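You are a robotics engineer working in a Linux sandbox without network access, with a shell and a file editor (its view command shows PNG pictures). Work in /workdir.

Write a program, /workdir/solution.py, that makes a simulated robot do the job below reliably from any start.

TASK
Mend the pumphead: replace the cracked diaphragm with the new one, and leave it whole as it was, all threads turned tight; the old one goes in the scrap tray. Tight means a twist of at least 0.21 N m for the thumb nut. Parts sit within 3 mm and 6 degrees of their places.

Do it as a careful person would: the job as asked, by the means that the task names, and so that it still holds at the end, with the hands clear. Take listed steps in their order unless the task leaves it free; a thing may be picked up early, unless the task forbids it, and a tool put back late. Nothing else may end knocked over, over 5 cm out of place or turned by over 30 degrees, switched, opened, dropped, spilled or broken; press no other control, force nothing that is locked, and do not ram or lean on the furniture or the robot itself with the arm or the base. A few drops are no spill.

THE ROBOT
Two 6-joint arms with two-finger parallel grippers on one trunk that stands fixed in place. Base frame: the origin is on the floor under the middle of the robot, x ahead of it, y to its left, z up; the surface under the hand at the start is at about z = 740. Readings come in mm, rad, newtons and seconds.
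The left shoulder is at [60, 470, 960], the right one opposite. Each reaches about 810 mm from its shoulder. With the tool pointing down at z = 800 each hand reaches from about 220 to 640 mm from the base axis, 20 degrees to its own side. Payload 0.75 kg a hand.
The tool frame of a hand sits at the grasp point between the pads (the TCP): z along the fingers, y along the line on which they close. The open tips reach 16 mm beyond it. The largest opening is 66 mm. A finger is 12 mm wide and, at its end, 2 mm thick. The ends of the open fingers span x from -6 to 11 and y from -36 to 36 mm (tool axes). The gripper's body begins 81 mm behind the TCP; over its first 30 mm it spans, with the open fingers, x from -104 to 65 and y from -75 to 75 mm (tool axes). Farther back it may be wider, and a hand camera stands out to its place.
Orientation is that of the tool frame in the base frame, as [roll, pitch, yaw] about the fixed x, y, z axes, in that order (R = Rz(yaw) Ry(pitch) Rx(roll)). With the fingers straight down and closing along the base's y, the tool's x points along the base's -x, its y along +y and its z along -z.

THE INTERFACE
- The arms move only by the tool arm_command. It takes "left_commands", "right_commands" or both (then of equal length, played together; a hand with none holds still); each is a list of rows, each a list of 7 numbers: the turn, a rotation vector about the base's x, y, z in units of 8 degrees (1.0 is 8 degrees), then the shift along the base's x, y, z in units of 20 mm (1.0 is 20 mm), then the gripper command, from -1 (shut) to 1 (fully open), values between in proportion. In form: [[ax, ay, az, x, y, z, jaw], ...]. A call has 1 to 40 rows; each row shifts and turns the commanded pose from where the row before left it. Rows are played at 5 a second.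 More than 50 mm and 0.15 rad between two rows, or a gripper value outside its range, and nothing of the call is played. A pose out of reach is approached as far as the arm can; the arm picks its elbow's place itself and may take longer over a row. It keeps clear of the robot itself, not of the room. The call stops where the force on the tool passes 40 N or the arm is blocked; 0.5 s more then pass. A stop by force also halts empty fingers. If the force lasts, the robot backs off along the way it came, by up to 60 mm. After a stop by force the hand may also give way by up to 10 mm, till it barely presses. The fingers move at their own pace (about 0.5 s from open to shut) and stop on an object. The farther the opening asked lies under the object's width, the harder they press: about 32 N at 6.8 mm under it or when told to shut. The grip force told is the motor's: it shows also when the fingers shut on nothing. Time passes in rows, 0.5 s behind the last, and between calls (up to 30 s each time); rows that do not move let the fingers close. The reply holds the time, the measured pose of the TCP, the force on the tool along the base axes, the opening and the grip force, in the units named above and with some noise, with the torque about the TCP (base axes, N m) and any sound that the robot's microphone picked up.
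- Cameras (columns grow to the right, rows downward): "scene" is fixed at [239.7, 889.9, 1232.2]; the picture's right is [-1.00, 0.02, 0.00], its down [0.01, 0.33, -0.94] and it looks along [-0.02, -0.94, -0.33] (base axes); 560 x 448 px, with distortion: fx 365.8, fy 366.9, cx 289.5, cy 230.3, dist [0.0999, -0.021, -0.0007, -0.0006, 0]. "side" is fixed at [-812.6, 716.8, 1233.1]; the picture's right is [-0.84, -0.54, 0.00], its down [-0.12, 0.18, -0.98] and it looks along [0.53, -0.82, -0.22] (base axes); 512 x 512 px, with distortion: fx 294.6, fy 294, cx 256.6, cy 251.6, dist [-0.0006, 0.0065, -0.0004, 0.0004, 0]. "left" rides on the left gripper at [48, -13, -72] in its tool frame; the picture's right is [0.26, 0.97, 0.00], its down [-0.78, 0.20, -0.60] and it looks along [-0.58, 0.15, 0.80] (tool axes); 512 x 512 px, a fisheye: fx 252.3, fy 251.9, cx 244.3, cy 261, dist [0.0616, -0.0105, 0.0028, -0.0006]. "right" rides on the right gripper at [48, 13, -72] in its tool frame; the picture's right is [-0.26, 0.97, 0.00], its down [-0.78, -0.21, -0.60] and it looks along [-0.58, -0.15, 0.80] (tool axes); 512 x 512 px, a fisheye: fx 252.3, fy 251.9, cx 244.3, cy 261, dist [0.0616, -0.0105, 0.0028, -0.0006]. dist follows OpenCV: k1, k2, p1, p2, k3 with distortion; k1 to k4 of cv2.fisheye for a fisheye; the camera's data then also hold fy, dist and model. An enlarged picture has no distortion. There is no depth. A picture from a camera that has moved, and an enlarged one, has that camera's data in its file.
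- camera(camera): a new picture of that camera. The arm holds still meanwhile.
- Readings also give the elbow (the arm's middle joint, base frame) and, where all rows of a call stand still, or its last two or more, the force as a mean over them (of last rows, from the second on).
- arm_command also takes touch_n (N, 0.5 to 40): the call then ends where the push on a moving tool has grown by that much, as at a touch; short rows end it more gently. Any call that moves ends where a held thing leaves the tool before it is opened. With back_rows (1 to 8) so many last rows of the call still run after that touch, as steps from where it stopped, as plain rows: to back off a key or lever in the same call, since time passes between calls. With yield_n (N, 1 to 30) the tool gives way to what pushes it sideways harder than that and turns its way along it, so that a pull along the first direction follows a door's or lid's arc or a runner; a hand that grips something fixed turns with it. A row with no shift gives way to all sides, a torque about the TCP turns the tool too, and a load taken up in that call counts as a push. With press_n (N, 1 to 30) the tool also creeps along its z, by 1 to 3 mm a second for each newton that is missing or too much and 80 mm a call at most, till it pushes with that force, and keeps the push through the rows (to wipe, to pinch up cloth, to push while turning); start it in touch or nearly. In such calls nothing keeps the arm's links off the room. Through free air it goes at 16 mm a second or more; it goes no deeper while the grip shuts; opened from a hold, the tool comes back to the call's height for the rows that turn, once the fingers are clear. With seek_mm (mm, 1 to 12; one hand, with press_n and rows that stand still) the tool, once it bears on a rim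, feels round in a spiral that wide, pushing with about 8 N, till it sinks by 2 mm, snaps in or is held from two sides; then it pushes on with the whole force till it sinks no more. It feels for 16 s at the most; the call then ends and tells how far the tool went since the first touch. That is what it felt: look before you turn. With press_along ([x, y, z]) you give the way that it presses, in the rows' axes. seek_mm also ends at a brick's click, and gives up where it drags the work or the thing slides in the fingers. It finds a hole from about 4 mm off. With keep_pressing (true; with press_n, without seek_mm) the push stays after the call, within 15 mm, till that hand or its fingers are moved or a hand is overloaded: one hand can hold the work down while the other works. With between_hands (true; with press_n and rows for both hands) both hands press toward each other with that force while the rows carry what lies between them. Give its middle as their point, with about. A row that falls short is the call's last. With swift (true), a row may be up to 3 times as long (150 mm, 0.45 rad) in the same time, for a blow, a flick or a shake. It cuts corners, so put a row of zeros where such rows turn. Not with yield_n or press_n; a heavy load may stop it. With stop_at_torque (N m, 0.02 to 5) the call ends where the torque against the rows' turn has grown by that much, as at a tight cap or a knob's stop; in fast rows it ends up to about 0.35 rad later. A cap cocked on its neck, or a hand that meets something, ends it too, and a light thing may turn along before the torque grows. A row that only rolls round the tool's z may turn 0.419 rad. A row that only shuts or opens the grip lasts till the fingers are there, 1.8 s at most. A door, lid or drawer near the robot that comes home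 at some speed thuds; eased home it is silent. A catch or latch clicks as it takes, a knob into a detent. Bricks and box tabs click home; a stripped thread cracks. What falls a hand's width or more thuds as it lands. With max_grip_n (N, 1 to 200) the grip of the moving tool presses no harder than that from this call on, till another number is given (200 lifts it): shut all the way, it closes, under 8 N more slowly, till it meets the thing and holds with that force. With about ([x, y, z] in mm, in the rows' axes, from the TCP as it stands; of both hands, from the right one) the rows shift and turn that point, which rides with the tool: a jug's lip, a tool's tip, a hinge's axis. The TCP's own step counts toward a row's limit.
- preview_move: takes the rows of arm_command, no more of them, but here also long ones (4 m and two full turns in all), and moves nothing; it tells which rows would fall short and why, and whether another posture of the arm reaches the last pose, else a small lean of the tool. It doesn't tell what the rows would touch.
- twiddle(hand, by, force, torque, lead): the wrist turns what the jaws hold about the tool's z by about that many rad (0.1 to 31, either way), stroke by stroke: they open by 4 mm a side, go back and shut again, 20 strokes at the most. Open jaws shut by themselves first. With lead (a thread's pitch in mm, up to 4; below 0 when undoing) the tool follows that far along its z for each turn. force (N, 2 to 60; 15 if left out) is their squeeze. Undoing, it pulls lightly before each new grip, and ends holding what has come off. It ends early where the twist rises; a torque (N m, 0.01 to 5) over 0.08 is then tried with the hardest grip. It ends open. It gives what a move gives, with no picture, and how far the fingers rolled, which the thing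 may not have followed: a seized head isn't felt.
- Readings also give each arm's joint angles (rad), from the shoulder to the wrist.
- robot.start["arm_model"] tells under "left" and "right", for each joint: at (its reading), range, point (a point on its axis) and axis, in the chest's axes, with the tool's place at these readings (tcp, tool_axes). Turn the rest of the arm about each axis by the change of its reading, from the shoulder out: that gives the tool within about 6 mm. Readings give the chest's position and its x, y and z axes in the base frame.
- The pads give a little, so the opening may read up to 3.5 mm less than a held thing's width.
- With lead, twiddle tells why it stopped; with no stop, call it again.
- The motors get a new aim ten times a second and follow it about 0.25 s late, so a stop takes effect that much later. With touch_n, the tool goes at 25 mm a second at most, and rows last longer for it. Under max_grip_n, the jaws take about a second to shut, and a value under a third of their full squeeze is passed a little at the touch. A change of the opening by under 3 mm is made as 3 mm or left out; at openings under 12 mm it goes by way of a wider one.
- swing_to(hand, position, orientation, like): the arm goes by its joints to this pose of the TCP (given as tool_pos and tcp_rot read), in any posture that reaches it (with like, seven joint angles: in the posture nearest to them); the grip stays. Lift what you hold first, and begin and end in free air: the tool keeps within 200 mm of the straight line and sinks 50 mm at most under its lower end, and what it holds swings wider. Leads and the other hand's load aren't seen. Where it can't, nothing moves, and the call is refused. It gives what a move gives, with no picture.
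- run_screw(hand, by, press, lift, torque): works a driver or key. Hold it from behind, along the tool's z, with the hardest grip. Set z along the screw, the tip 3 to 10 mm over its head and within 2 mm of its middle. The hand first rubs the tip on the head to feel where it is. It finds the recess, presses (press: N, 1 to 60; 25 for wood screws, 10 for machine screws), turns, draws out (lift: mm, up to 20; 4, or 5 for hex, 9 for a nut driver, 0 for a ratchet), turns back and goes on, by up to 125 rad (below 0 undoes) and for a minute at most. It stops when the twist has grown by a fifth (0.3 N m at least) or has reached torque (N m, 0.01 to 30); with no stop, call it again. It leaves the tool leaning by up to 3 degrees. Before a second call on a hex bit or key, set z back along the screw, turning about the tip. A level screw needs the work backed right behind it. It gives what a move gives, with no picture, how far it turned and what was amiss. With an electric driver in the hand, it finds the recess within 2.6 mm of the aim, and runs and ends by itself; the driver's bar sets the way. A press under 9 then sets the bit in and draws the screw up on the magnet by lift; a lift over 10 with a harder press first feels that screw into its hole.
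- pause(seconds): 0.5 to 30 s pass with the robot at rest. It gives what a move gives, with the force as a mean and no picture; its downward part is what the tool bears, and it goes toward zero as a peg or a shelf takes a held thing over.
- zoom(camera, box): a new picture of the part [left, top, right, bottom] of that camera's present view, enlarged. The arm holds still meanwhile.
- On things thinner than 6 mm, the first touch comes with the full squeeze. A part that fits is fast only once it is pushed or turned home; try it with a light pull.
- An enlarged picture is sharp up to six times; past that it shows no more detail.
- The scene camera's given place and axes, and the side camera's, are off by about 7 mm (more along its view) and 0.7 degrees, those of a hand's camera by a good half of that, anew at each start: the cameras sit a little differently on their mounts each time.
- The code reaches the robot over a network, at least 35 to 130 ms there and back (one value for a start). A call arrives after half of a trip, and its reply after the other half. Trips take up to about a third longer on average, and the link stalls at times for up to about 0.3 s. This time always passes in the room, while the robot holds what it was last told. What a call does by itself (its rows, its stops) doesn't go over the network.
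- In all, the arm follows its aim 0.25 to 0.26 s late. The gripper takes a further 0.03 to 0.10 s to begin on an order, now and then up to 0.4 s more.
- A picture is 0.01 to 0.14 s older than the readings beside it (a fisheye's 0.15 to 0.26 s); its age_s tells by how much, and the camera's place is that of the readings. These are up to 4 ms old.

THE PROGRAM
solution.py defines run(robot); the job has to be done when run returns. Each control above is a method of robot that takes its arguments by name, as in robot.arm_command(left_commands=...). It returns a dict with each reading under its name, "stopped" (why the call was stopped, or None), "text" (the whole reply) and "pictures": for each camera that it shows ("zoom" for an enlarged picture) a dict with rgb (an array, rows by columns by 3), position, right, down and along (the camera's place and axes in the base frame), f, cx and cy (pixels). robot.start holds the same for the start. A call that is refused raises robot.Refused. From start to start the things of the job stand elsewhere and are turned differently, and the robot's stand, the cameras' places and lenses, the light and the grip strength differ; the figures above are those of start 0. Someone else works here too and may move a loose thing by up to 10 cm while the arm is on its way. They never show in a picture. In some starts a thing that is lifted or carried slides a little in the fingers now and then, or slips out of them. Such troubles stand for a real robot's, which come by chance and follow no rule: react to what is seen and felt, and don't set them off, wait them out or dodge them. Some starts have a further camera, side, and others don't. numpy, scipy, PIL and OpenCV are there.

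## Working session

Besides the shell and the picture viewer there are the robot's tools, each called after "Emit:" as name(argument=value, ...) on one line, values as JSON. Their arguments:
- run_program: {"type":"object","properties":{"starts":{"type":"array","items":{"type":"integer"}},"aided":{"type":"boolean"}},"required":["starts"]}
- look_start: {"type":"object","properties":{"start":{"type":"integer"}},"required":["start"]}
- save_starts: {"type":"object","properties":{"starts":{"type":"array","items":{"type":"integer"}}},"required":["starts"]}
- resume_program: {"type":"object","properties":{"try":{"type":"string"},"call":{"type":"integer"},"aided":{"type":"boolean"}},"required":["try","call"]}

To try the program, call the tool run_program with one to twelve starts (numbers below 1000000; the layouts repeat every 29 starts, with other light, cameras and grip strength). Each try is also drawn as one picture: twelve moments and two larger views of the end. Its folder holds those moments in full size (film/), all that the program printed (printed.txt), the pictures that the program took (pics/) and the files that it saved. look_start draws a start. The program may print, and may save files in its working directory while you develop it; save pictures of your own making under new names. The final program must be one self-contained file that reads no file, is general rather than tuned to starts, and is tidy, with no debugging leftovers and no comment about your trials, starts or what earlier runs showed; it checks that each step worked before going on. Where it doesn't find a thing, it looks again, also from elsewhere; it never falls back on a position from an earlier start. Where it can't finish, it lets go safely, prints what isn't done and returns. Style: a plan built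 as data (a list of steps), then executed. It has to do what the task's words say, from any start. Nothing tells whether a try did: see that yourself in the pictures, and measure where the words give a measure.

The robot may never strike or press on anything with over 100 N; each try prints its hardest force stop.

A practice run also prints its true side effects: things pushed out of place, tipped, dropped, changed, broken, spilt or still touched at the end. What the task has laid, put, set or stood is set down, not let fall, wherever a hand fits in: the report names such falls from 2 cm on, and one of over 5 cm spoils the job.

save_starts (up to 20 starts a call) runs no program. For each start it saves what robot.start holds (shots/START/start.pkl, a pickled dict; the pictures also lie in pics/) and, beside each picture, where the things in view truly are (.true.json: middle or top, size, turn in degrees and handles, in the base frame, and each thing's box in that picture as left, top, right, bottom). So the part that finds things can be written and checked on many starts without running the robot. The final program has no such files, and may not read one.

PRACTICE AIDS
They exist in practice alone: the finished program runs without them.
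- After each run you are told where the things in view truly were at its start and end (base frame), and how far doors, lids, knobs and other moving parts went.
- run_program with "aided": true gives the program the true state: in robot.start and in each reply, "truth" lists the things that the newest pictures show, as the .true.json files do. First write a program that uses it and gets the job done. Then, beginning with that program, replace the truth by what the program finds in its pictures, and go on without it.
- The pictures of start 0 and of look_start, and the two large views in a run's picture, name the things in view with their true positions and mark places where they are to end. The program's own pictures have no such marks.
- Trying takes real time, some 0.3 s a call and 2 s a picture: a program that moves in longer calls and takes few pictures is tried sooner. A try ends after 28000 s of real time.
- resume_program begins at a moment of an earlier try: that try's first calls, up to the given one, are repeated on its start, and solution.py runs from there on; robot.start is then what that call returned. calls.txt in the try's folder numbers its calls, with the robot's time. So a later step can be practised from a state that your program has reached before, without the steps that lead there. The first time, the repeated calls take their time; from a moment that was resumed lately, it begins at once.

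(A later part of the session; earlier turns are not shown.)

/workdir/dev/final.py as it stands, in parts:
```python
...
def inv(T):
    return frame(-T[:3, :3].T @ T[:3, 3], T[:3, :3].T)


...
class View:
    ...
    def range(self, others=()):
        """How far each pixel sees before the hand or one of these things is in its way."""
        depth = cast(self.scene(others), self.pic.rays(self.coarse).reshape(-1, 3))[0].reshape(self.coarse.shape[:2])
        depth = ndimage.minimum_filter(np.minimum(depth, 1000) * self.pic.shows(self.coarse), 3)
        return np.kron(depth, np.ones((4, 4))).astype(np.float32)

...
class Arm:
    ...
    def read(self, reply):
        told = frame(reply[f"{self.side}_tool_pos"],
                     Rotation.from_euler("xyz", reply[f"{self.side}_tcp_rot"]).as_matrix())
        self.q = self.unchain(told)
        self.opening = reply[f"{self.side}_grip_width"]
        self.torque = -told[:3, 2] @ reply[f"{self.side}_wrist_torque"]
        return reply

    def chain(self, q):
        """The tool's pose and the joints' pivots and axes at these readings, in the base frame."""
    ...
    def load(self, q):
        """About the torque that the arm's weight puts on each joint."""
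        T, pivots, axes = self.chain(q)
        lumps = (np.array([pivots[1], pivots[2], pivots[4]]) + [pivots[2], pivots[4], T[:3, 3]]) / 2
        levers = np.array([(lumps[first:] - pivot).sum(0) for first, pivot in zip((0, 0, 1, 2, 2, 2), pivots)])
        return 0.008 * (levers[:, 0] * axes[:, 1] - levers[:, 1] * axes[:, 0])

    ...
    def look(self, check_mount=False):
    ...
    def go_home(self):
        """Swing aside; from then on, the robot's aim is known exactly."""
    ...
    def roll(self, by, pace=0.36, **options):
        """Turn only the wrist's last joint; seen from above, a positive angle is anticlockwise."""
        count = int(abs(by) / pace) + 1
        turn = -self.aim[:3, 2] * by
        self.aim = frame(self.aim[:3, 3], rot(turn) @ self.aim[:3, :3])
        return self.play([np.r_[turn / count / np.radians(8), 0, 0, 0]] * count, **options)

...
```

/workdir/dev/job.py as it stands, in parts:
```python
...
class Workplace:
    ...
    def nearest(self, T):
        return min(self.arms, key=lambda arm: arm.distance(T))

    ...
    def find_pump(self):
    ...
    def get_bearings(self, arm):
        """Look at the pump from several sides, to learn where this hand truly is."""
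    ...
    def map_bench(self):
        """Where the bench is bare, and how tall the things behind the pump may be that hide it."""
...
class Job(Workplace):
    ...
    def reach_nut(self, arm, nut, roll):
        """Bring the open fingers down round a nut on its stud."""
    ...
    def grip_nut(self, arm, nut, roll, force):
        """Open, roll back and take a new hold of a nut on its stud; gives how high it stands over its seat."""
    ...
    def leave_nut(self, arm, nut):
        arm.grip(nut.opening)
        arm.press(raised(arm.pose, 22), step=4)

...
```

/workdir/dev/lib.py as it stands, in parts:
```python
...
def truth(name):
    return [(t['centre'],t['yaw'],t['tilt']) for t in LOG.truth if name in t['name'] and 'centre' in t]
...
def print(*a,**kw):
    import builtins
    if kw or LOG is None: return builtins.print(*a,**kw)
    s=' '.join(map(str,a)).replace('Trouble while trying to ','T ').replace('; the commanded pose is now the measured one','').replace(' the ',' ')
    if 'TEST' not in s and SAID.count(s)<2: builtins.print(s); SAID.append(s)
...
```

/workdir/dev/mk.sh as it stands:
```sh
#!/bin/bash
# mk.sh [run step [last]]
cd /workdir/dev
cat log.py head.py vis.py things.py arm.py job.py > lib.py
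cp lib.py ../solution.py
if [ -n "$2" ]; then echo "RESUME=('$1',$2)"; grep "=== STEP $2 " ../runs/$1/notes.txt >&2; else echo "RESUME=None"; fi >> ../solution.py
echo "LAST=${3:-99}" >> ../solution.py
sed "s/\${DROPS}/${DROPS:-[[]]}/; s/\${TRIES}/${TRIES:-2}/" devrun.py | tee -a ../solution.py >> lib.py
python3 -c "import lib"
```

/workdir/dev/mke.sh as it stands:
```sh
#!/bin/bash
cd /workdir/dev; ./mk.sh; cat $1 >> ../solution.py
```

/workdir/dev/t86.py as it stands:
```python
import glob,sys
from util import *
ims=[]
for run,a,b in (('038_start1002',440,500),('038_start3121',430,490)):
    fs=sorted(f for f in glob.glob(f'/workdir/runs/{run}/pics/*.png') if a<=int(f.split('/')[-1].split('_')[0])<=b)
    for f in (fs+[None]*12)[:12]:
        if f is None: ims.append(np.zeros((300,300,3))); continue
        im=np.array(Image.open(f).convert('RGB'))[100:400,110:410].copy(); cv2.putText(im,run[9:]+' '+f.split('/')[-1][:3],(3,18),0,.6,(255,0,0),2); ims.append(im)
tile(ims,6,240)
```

View /tmp/m.png

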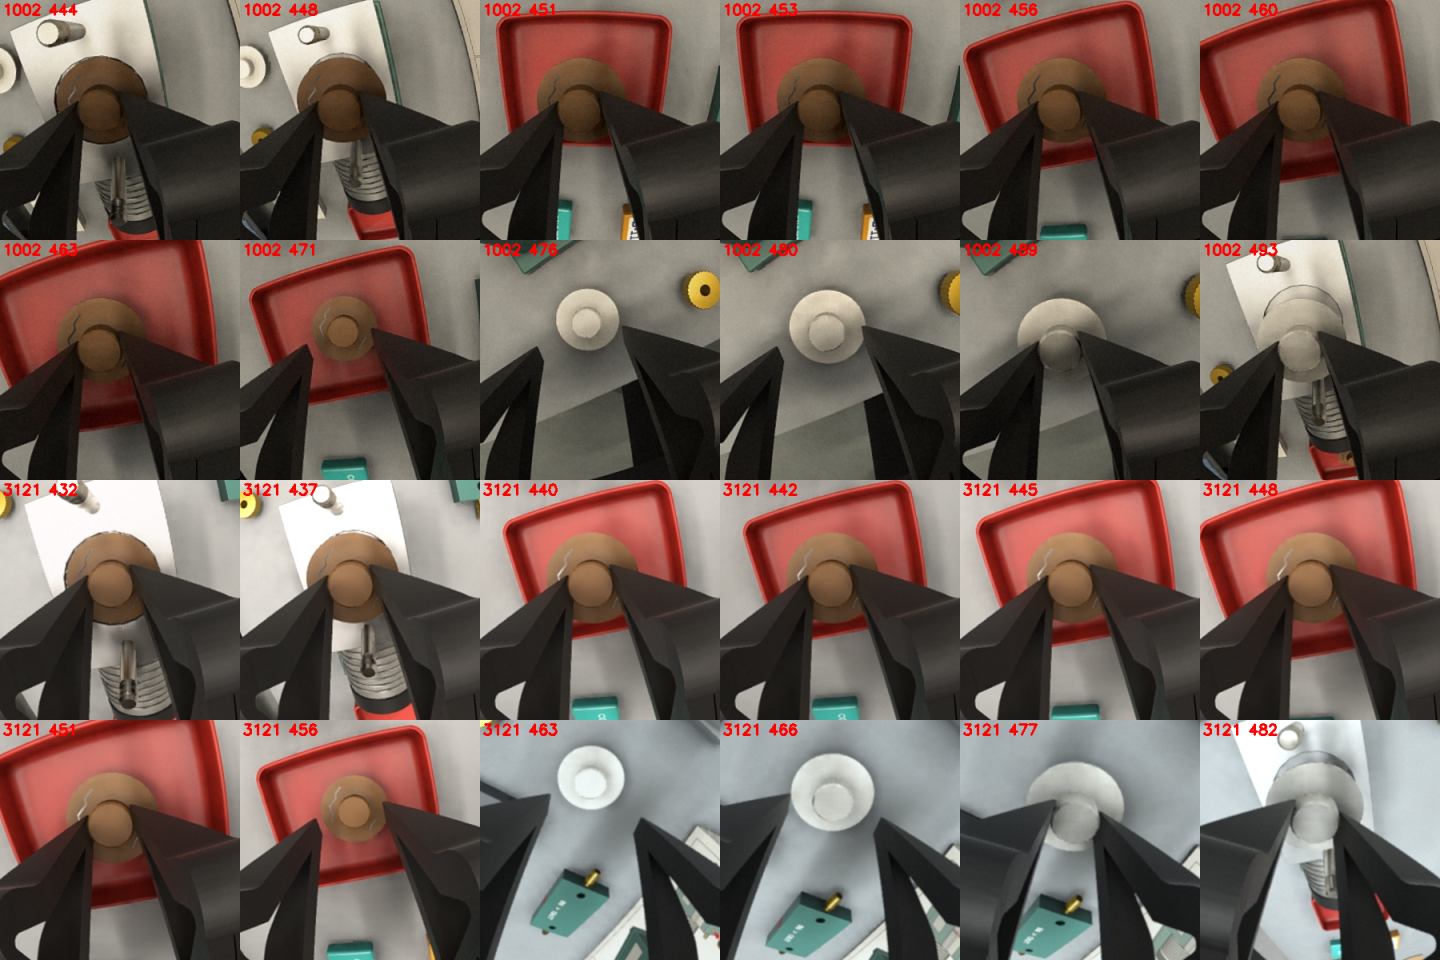

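```bash
cd /workdir/dev; sed -i "s/440,500/494,600/; s/430,490/483,600/" t86.py; python3 t86.py
```

```text
(no output)
```

View /tmp/m.png

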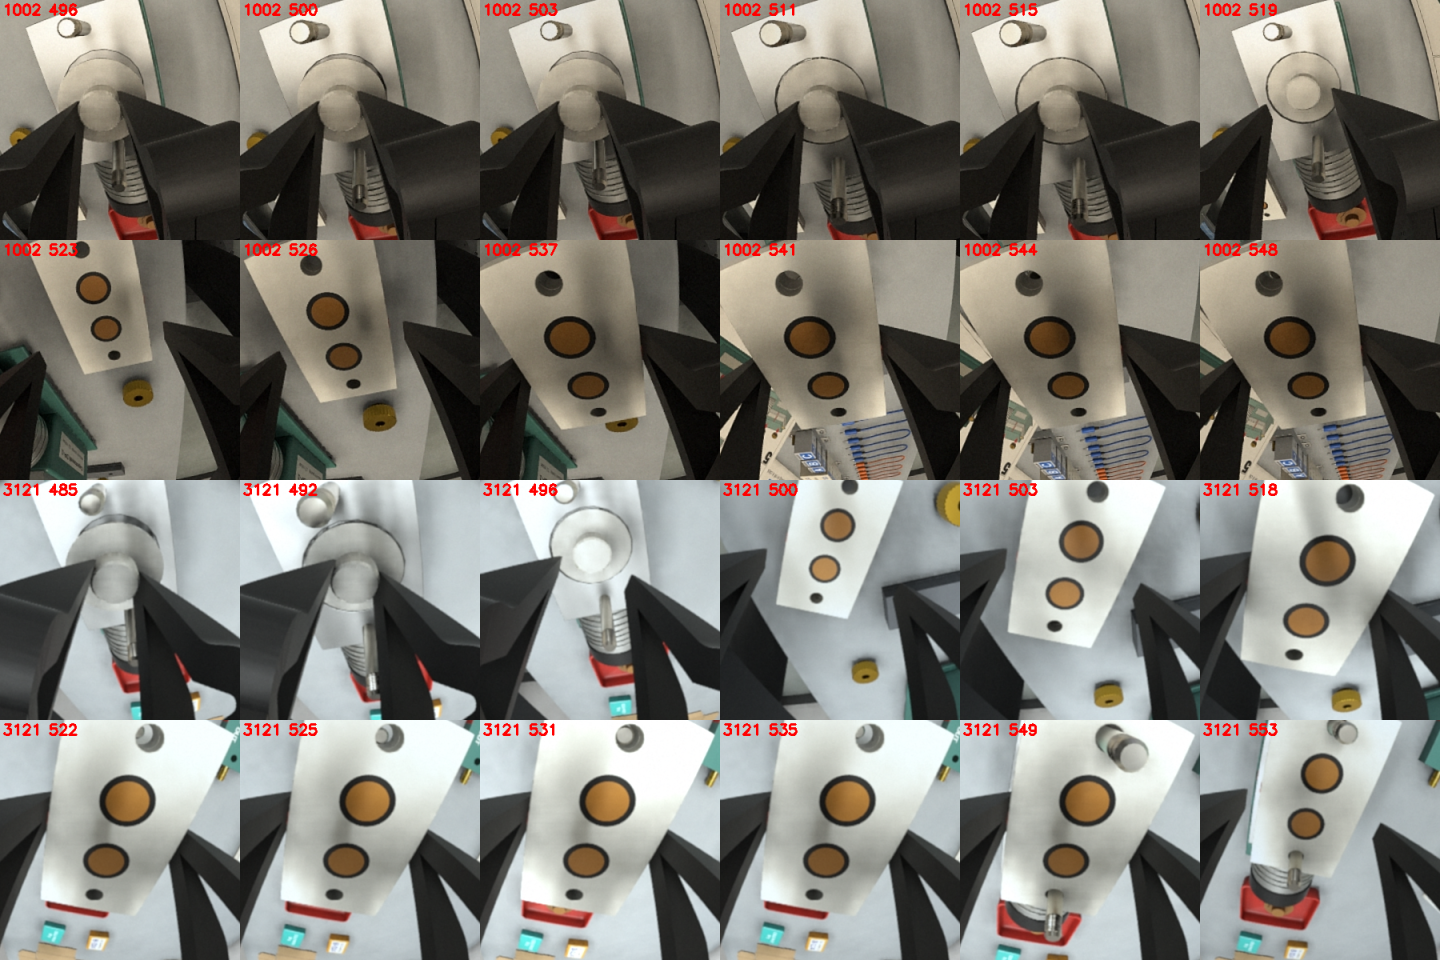

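Emit:
save_starts(starts=[1002,7011])

```text
shots/1002: start.pkl, pics/000_scene.true.json, pics/000_right.true.json, pics/000_left.true.json, pics/000_side.true.json
shots/7011: start.pkl, pics/000_scene.true.json, pics/000_right.true.json, pics/000_left.true.json, pics/000_side.true.json
```

```bash
cd /workdir/dev; cat > e14.py <<'E'
S=1002
def run(robot):
    robot=Log(robot); now=robot.start; robot.start=pickle.load(open(f'/workdir/shots/{S}/start.pkl','rb'))
    job=Job(robot)
    for a in job.arms: a.read(now); a.aim=a.chain(a.q)[0]
    for a in job.arms: a.go_home()
    pump=job.find_pump()
    for a in job.arms: a.stand=inv(pump)@a.stand
    for a in job.arms: job.get_bearings(a)
    for p in job.parts.values(): p.place=p.seat if p.seated else None
    job.map_bench()
    for nut in list(job.parts.values())[:2]:
        arm=job.nearest(nut.seat); job.reach_nut(arm,nut,0.5); free=[]
        for k in range(10): arm.roll(-0.014); free.append(arm.torque)
        job.grip_nut(arm,nut,0.5,200); out=[]
        for k in range(24):
            arm.roll(-0.014); t=arm.torque; arm.look()
            y=sorted(truth('nut'),key=lambda n:n[0][1])
            out.append(f'{(t+arm.torque)/2:.2f}@'+'/'.join(f'{n[1]:.0f}' for n in y))
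            if (t+arm.torque)/2>0.42: break
        print(nut.name,'free %.3f'%np.mean(free[3:]),' '.join(out))
        job.leave_nut(arm,nut); arm.go_home()
E
./mke.sh e14.py
```

```text
(no output)
```

Emit:
resume_program(try="038_start1002", call=980, aided=true)

```text
start 1002: the program ran to its end; ended at 2004 s after 226 calls; force stops 1, the hardest at 40 N; side effects: none; picture: runs/040_start1002/film.png
truly, at the start (base frame, mm): new diaphragm middle [324.0, 6.0, 752.0], turned 33.0 degrees; valve plate middle [432.0, -30.0, 844.0], turned -90.0 degrees; head cover middle [432.0, -30.0, 862.0], turned -90.0 degrees; thumb nut middle [432.0, 9.0, 878.0], turned -90.0 degrees; thumb nut middle [432.0, -69.0, 878.0], turned -90.0 degrees; scrap tray top [442.0, -265.0, 744.0], turned 90.0 degrees; spares block middle [432.0, 140.0, 748.0], turned -90.0 degrees; spare pump middle [432.0, -70.0, 810.0], turned -90.0 degrees; blue lead middle [359.0, 323.0, 743.0]; blue plug middle [453.0, 299.0, 746.0], turned 90.0 degrees; scrap tray middle [442.0, -265.0, 752.0], turned -90.0 degrees; blue plug middle [453.0, 346.0, 746.0], turned 90.0 degrees; leaflet middle [655.0, 25.0, 873.0], turned -80.0 degrees; blue plug middle [453.0, 394.0, 746.0], turned 90.0 degrees; blue lead middle [359.0, 418.0, 743.0]; cold pack middle [402.0, -440.0, 748.0], turned -95.0 degrees
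truly, at the end (base frame, mm): valve plate middle [431.0, -29.0, 844.0], turned -89.0 degrees; head cover middle [431.0, -29.0, 862.0], turned -89.0 degrees; thumb nut middle [431.0, 10.0, 878.0], turned 6.0 degrees; thumb nut middle [432.0, -68.0, 878.0], turned 176.0 degrees; cracked diaphragm middle [444.0, -263.0, 756.0], turned -89.0 degrees; scrap tray top [442.0, -265.0, 744.0], turned 90.0 degrees; blue lead middle [359.0, 418.0, 743.0]; cold pack middle [402.0, -440.0, 748.0], turned -95.0 degrees; blue lead middle [359.0, 323.0, 743.0]; blue plug middle [453.0, 394.0, 746.0], turned 90.0 degrees; blue plug middle [453.0, 441.0, 746.0], turned 90.0 degrees; blue plug middle [453.0, 346.0, 746.0], turned 90.0 degrees; blue plug middle [453.0, 488.0, 746.0], turned 90.0 degrees; blue plug middle [453.0, 299.0, 746.0], turned 90.0 degrees; scrap tray middle [442.0, -265.0, 752.0], turned -90.0 degrees; sample case middle [512.0, -440.0, 749.0], turned -86.0 degrees
truly, parts that move: brown mailer left inner wall turns from 90 (shut) to 0 (open) degrees: 0 at the start, 0 to 0 on the way, 0 at the end; brown mailer left wall top turns from 90 (shut) to 0 (open) degrees: 0 at the start, 0 to 0 on the way, 0 at the end; brown mailer left front ear turns from 90 (shut) to 0 (open) degrees: -0 at the start, -0 to -0 on the way, -0 at the end; brown mailer left outer wall turns from 90 (shut) to 0 (open) degrees: -0 at the start, -0 to -0 on the way, -0 at the end; brown mailer left back ear turns from 90 (shut) to 0 (open) degrees: 0 at the start, 0 to 0 on the way, 0 at the end
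motor-side nut free 0.013 0.10@180/10 0.17@180/10 0.24@180/10 0.27@179/10 0.30@179/10 0.29@179/10 0.28@179/10 0.35@178/10 0.35@178/10 0.37@178/10 0.34@177/10 0.42@177/10 0.38@177/10 0.40@176/10 0.44@176/10
outer nut free 0.013 0.07@176/10 0.22@176/10 0.22@176/10 0.22@176/10 0.23@176/9 0.20@176/9 0.13@176/9 0.15@176/9 0.16@176/9 0.20@176/9 0.15@176/9 0.10@176/9 0.15@176/9 0.15@176/9 0.20@176/8 0.20@176/8 0.22@176/8 0.19@176/8 0.21@176/8 0.31@176/7 0.35@176/7 0.34@176/7 0.37@176/6 0.38@176/6
```

```bash
cd /workdir/dev; sed -i 's/^S=1002/S=7011/' e14.py; ./mke.sh e14.py
```

```text
(no output)
```

Emit:
resume_program(try="038_start7011", call=1017, aided=true)

```text
start 7011: the program ran to its end; ended at 1988 s after 225 calls; force stops 0; side effects: none; picture: runs/041_start7011/film.png
truly, at the start (base frame, mm): new diaphragm middle [371.0, -14.0, 752.0], turned -121.0 degrees; valve plate middle [482.0, -80.0, 844.0], turned -90.0 degrees; head cover middle [482.0, -80.0, 862.0], turned -90.0 degrees; thumb nut middle [482.0, -41.0, 878.0], turned -90.0 degrees; thumb nut middle [482.0, -119.0, 878.0], turned -90.0 degrees; scrap tray top [492.0, -315.0, 744.0], turned 90.0 degrees; spare pump middle [482.0, -120.0, 810.0], turned -90.0 degrees; spares block middle [482.0, 90.0, 748.0], turned -90.0 degrees; blue lead middle [409.0, 273.0, 743.0]; scrap tray middle [492.0, -315.0, 752.0], turned -90.0 degrees; blue plug middle [503.0, 249.0, 746.0], turned 90.0 degrees
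truly, at the end (base frame, mm): valve plate middle [482.0, -81.0, 844.0], turned -90.0 degrees; head cover middle [482.0, -80.0, 862.0], turned -90.0 degrees; thumb nut middle [482.0, -41.0, 878.0], turned -179.0 degrees; thumb nut middle [482.0, -119.0, 878.0], turned -72.0 degrees; cracked diaphragm middle [494.0, -313.0, 756.0], turned 90.0 degrees; scrap tray top [492.0, -315.0, 744.0], turned 90.0 degrees; blue lead middle [409.0, 368.0, 743.0]; cold pack middle [452.0, -490.0, 748.0], turned -95.0 degrees; blue lead middle [409.0, 273.0, 743.0]; blue plug middle [503.0, 391.0, 746.0], turned 90.0 degrees; blue plug middle [503.0, 438.0, 746.0], turned 90.0 degrees; scrap tray middle [492.0, -315.0, 752.0], turned -90.0 degrees; blue plug middle [503.0, 344.0, 746.0], turned 90.0 degrees; blue plug middle [503.0, 296.0, 746.0], turned 90.0 degrees; blue plug middle [503.0, 249.0, 746.0], turned 90.0 degrees; sample case middle [562.0, -490.0, 749.0], turned -86.0 degrees
truly, parts that move: brown mailer left inner wall turns from 90 (shut) to 0 (open) degrees: 0 at the start, 0 to 0 on the way, 0 at the end; brown mailer left wall top turns from 90 (shut) to 0 (open) degrees: 0 at the start, 0 to 0 on the way, 0 at the end; brown mailer left back ear turns from 90 (shut) to 0 (open) degrees: 0 at the start, 0 to 0 on the way, 0 at the end; brown mailer left lid wing turns from 90 (shut) to 0 (open) degrees: 0 at the start, 0 to 0 on the way, 0 at the end; brown mailer left outer wall turns from 90 (shut) to 0 (open) degrees: -0 at the start, -0 to -0 on the way, -0 at the end; brown mailer left front ear turns from 90 (shut) to 0 (open) degrees: -0 at the start, -0 to -0 on the way, -0 at the end
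motor-side nut free 0.009 0.06@-69/-172 0.18@-69/-172 0.28@-69/-172 0.33@-69/-172 0.32@-70/-172 0.36@-70/-172 0.37@-70/-172 0.36@-70/-172 0.38@-71/-172 0.41@-71/-172 0.38@-72/-172 0.43@-72/-172
outer nut free 0.018 0.12@-72/-172 0.20@-72/-173 0.29@-72/-173 0.31@-72/-174 0.30@-72/-174 0.35@-72/-175 0.34@-72/-175 0.38@-72/-176 0.38@-72/-177 0.35@-72/-177 0.39@-72/-177 0.35@-72/-177 0.34@-72/-178 0.31@-72/-178 0.28@-72/-178 0.31@-72/-178 0.27@-72/-178 0.25@-72/-179 0.26@-72/-179 0.28@-72/-179 0.25@-72/-179 0.25@-72/-179 0.20@-72/-179 0.21@-72/-179
```

```bash
cd /workdir; cp dev/final_v1.py solution.py; cmp solution.py runs/038_start1002/solution.py && echo "final restored"
```

```text
final restored
```

```bash
cd /workdir && cmp solution.py dev/final_v1.py && echo identical && python3 -c "import ast;ast.parse(open('solution.py').read());print('parses')" && wc -l solution.py && grep -nE "open\(|pickle|truth|np\.load|imwrite|imread" solution.py | head
```

```text
identical
parses
1923 solution.py
```

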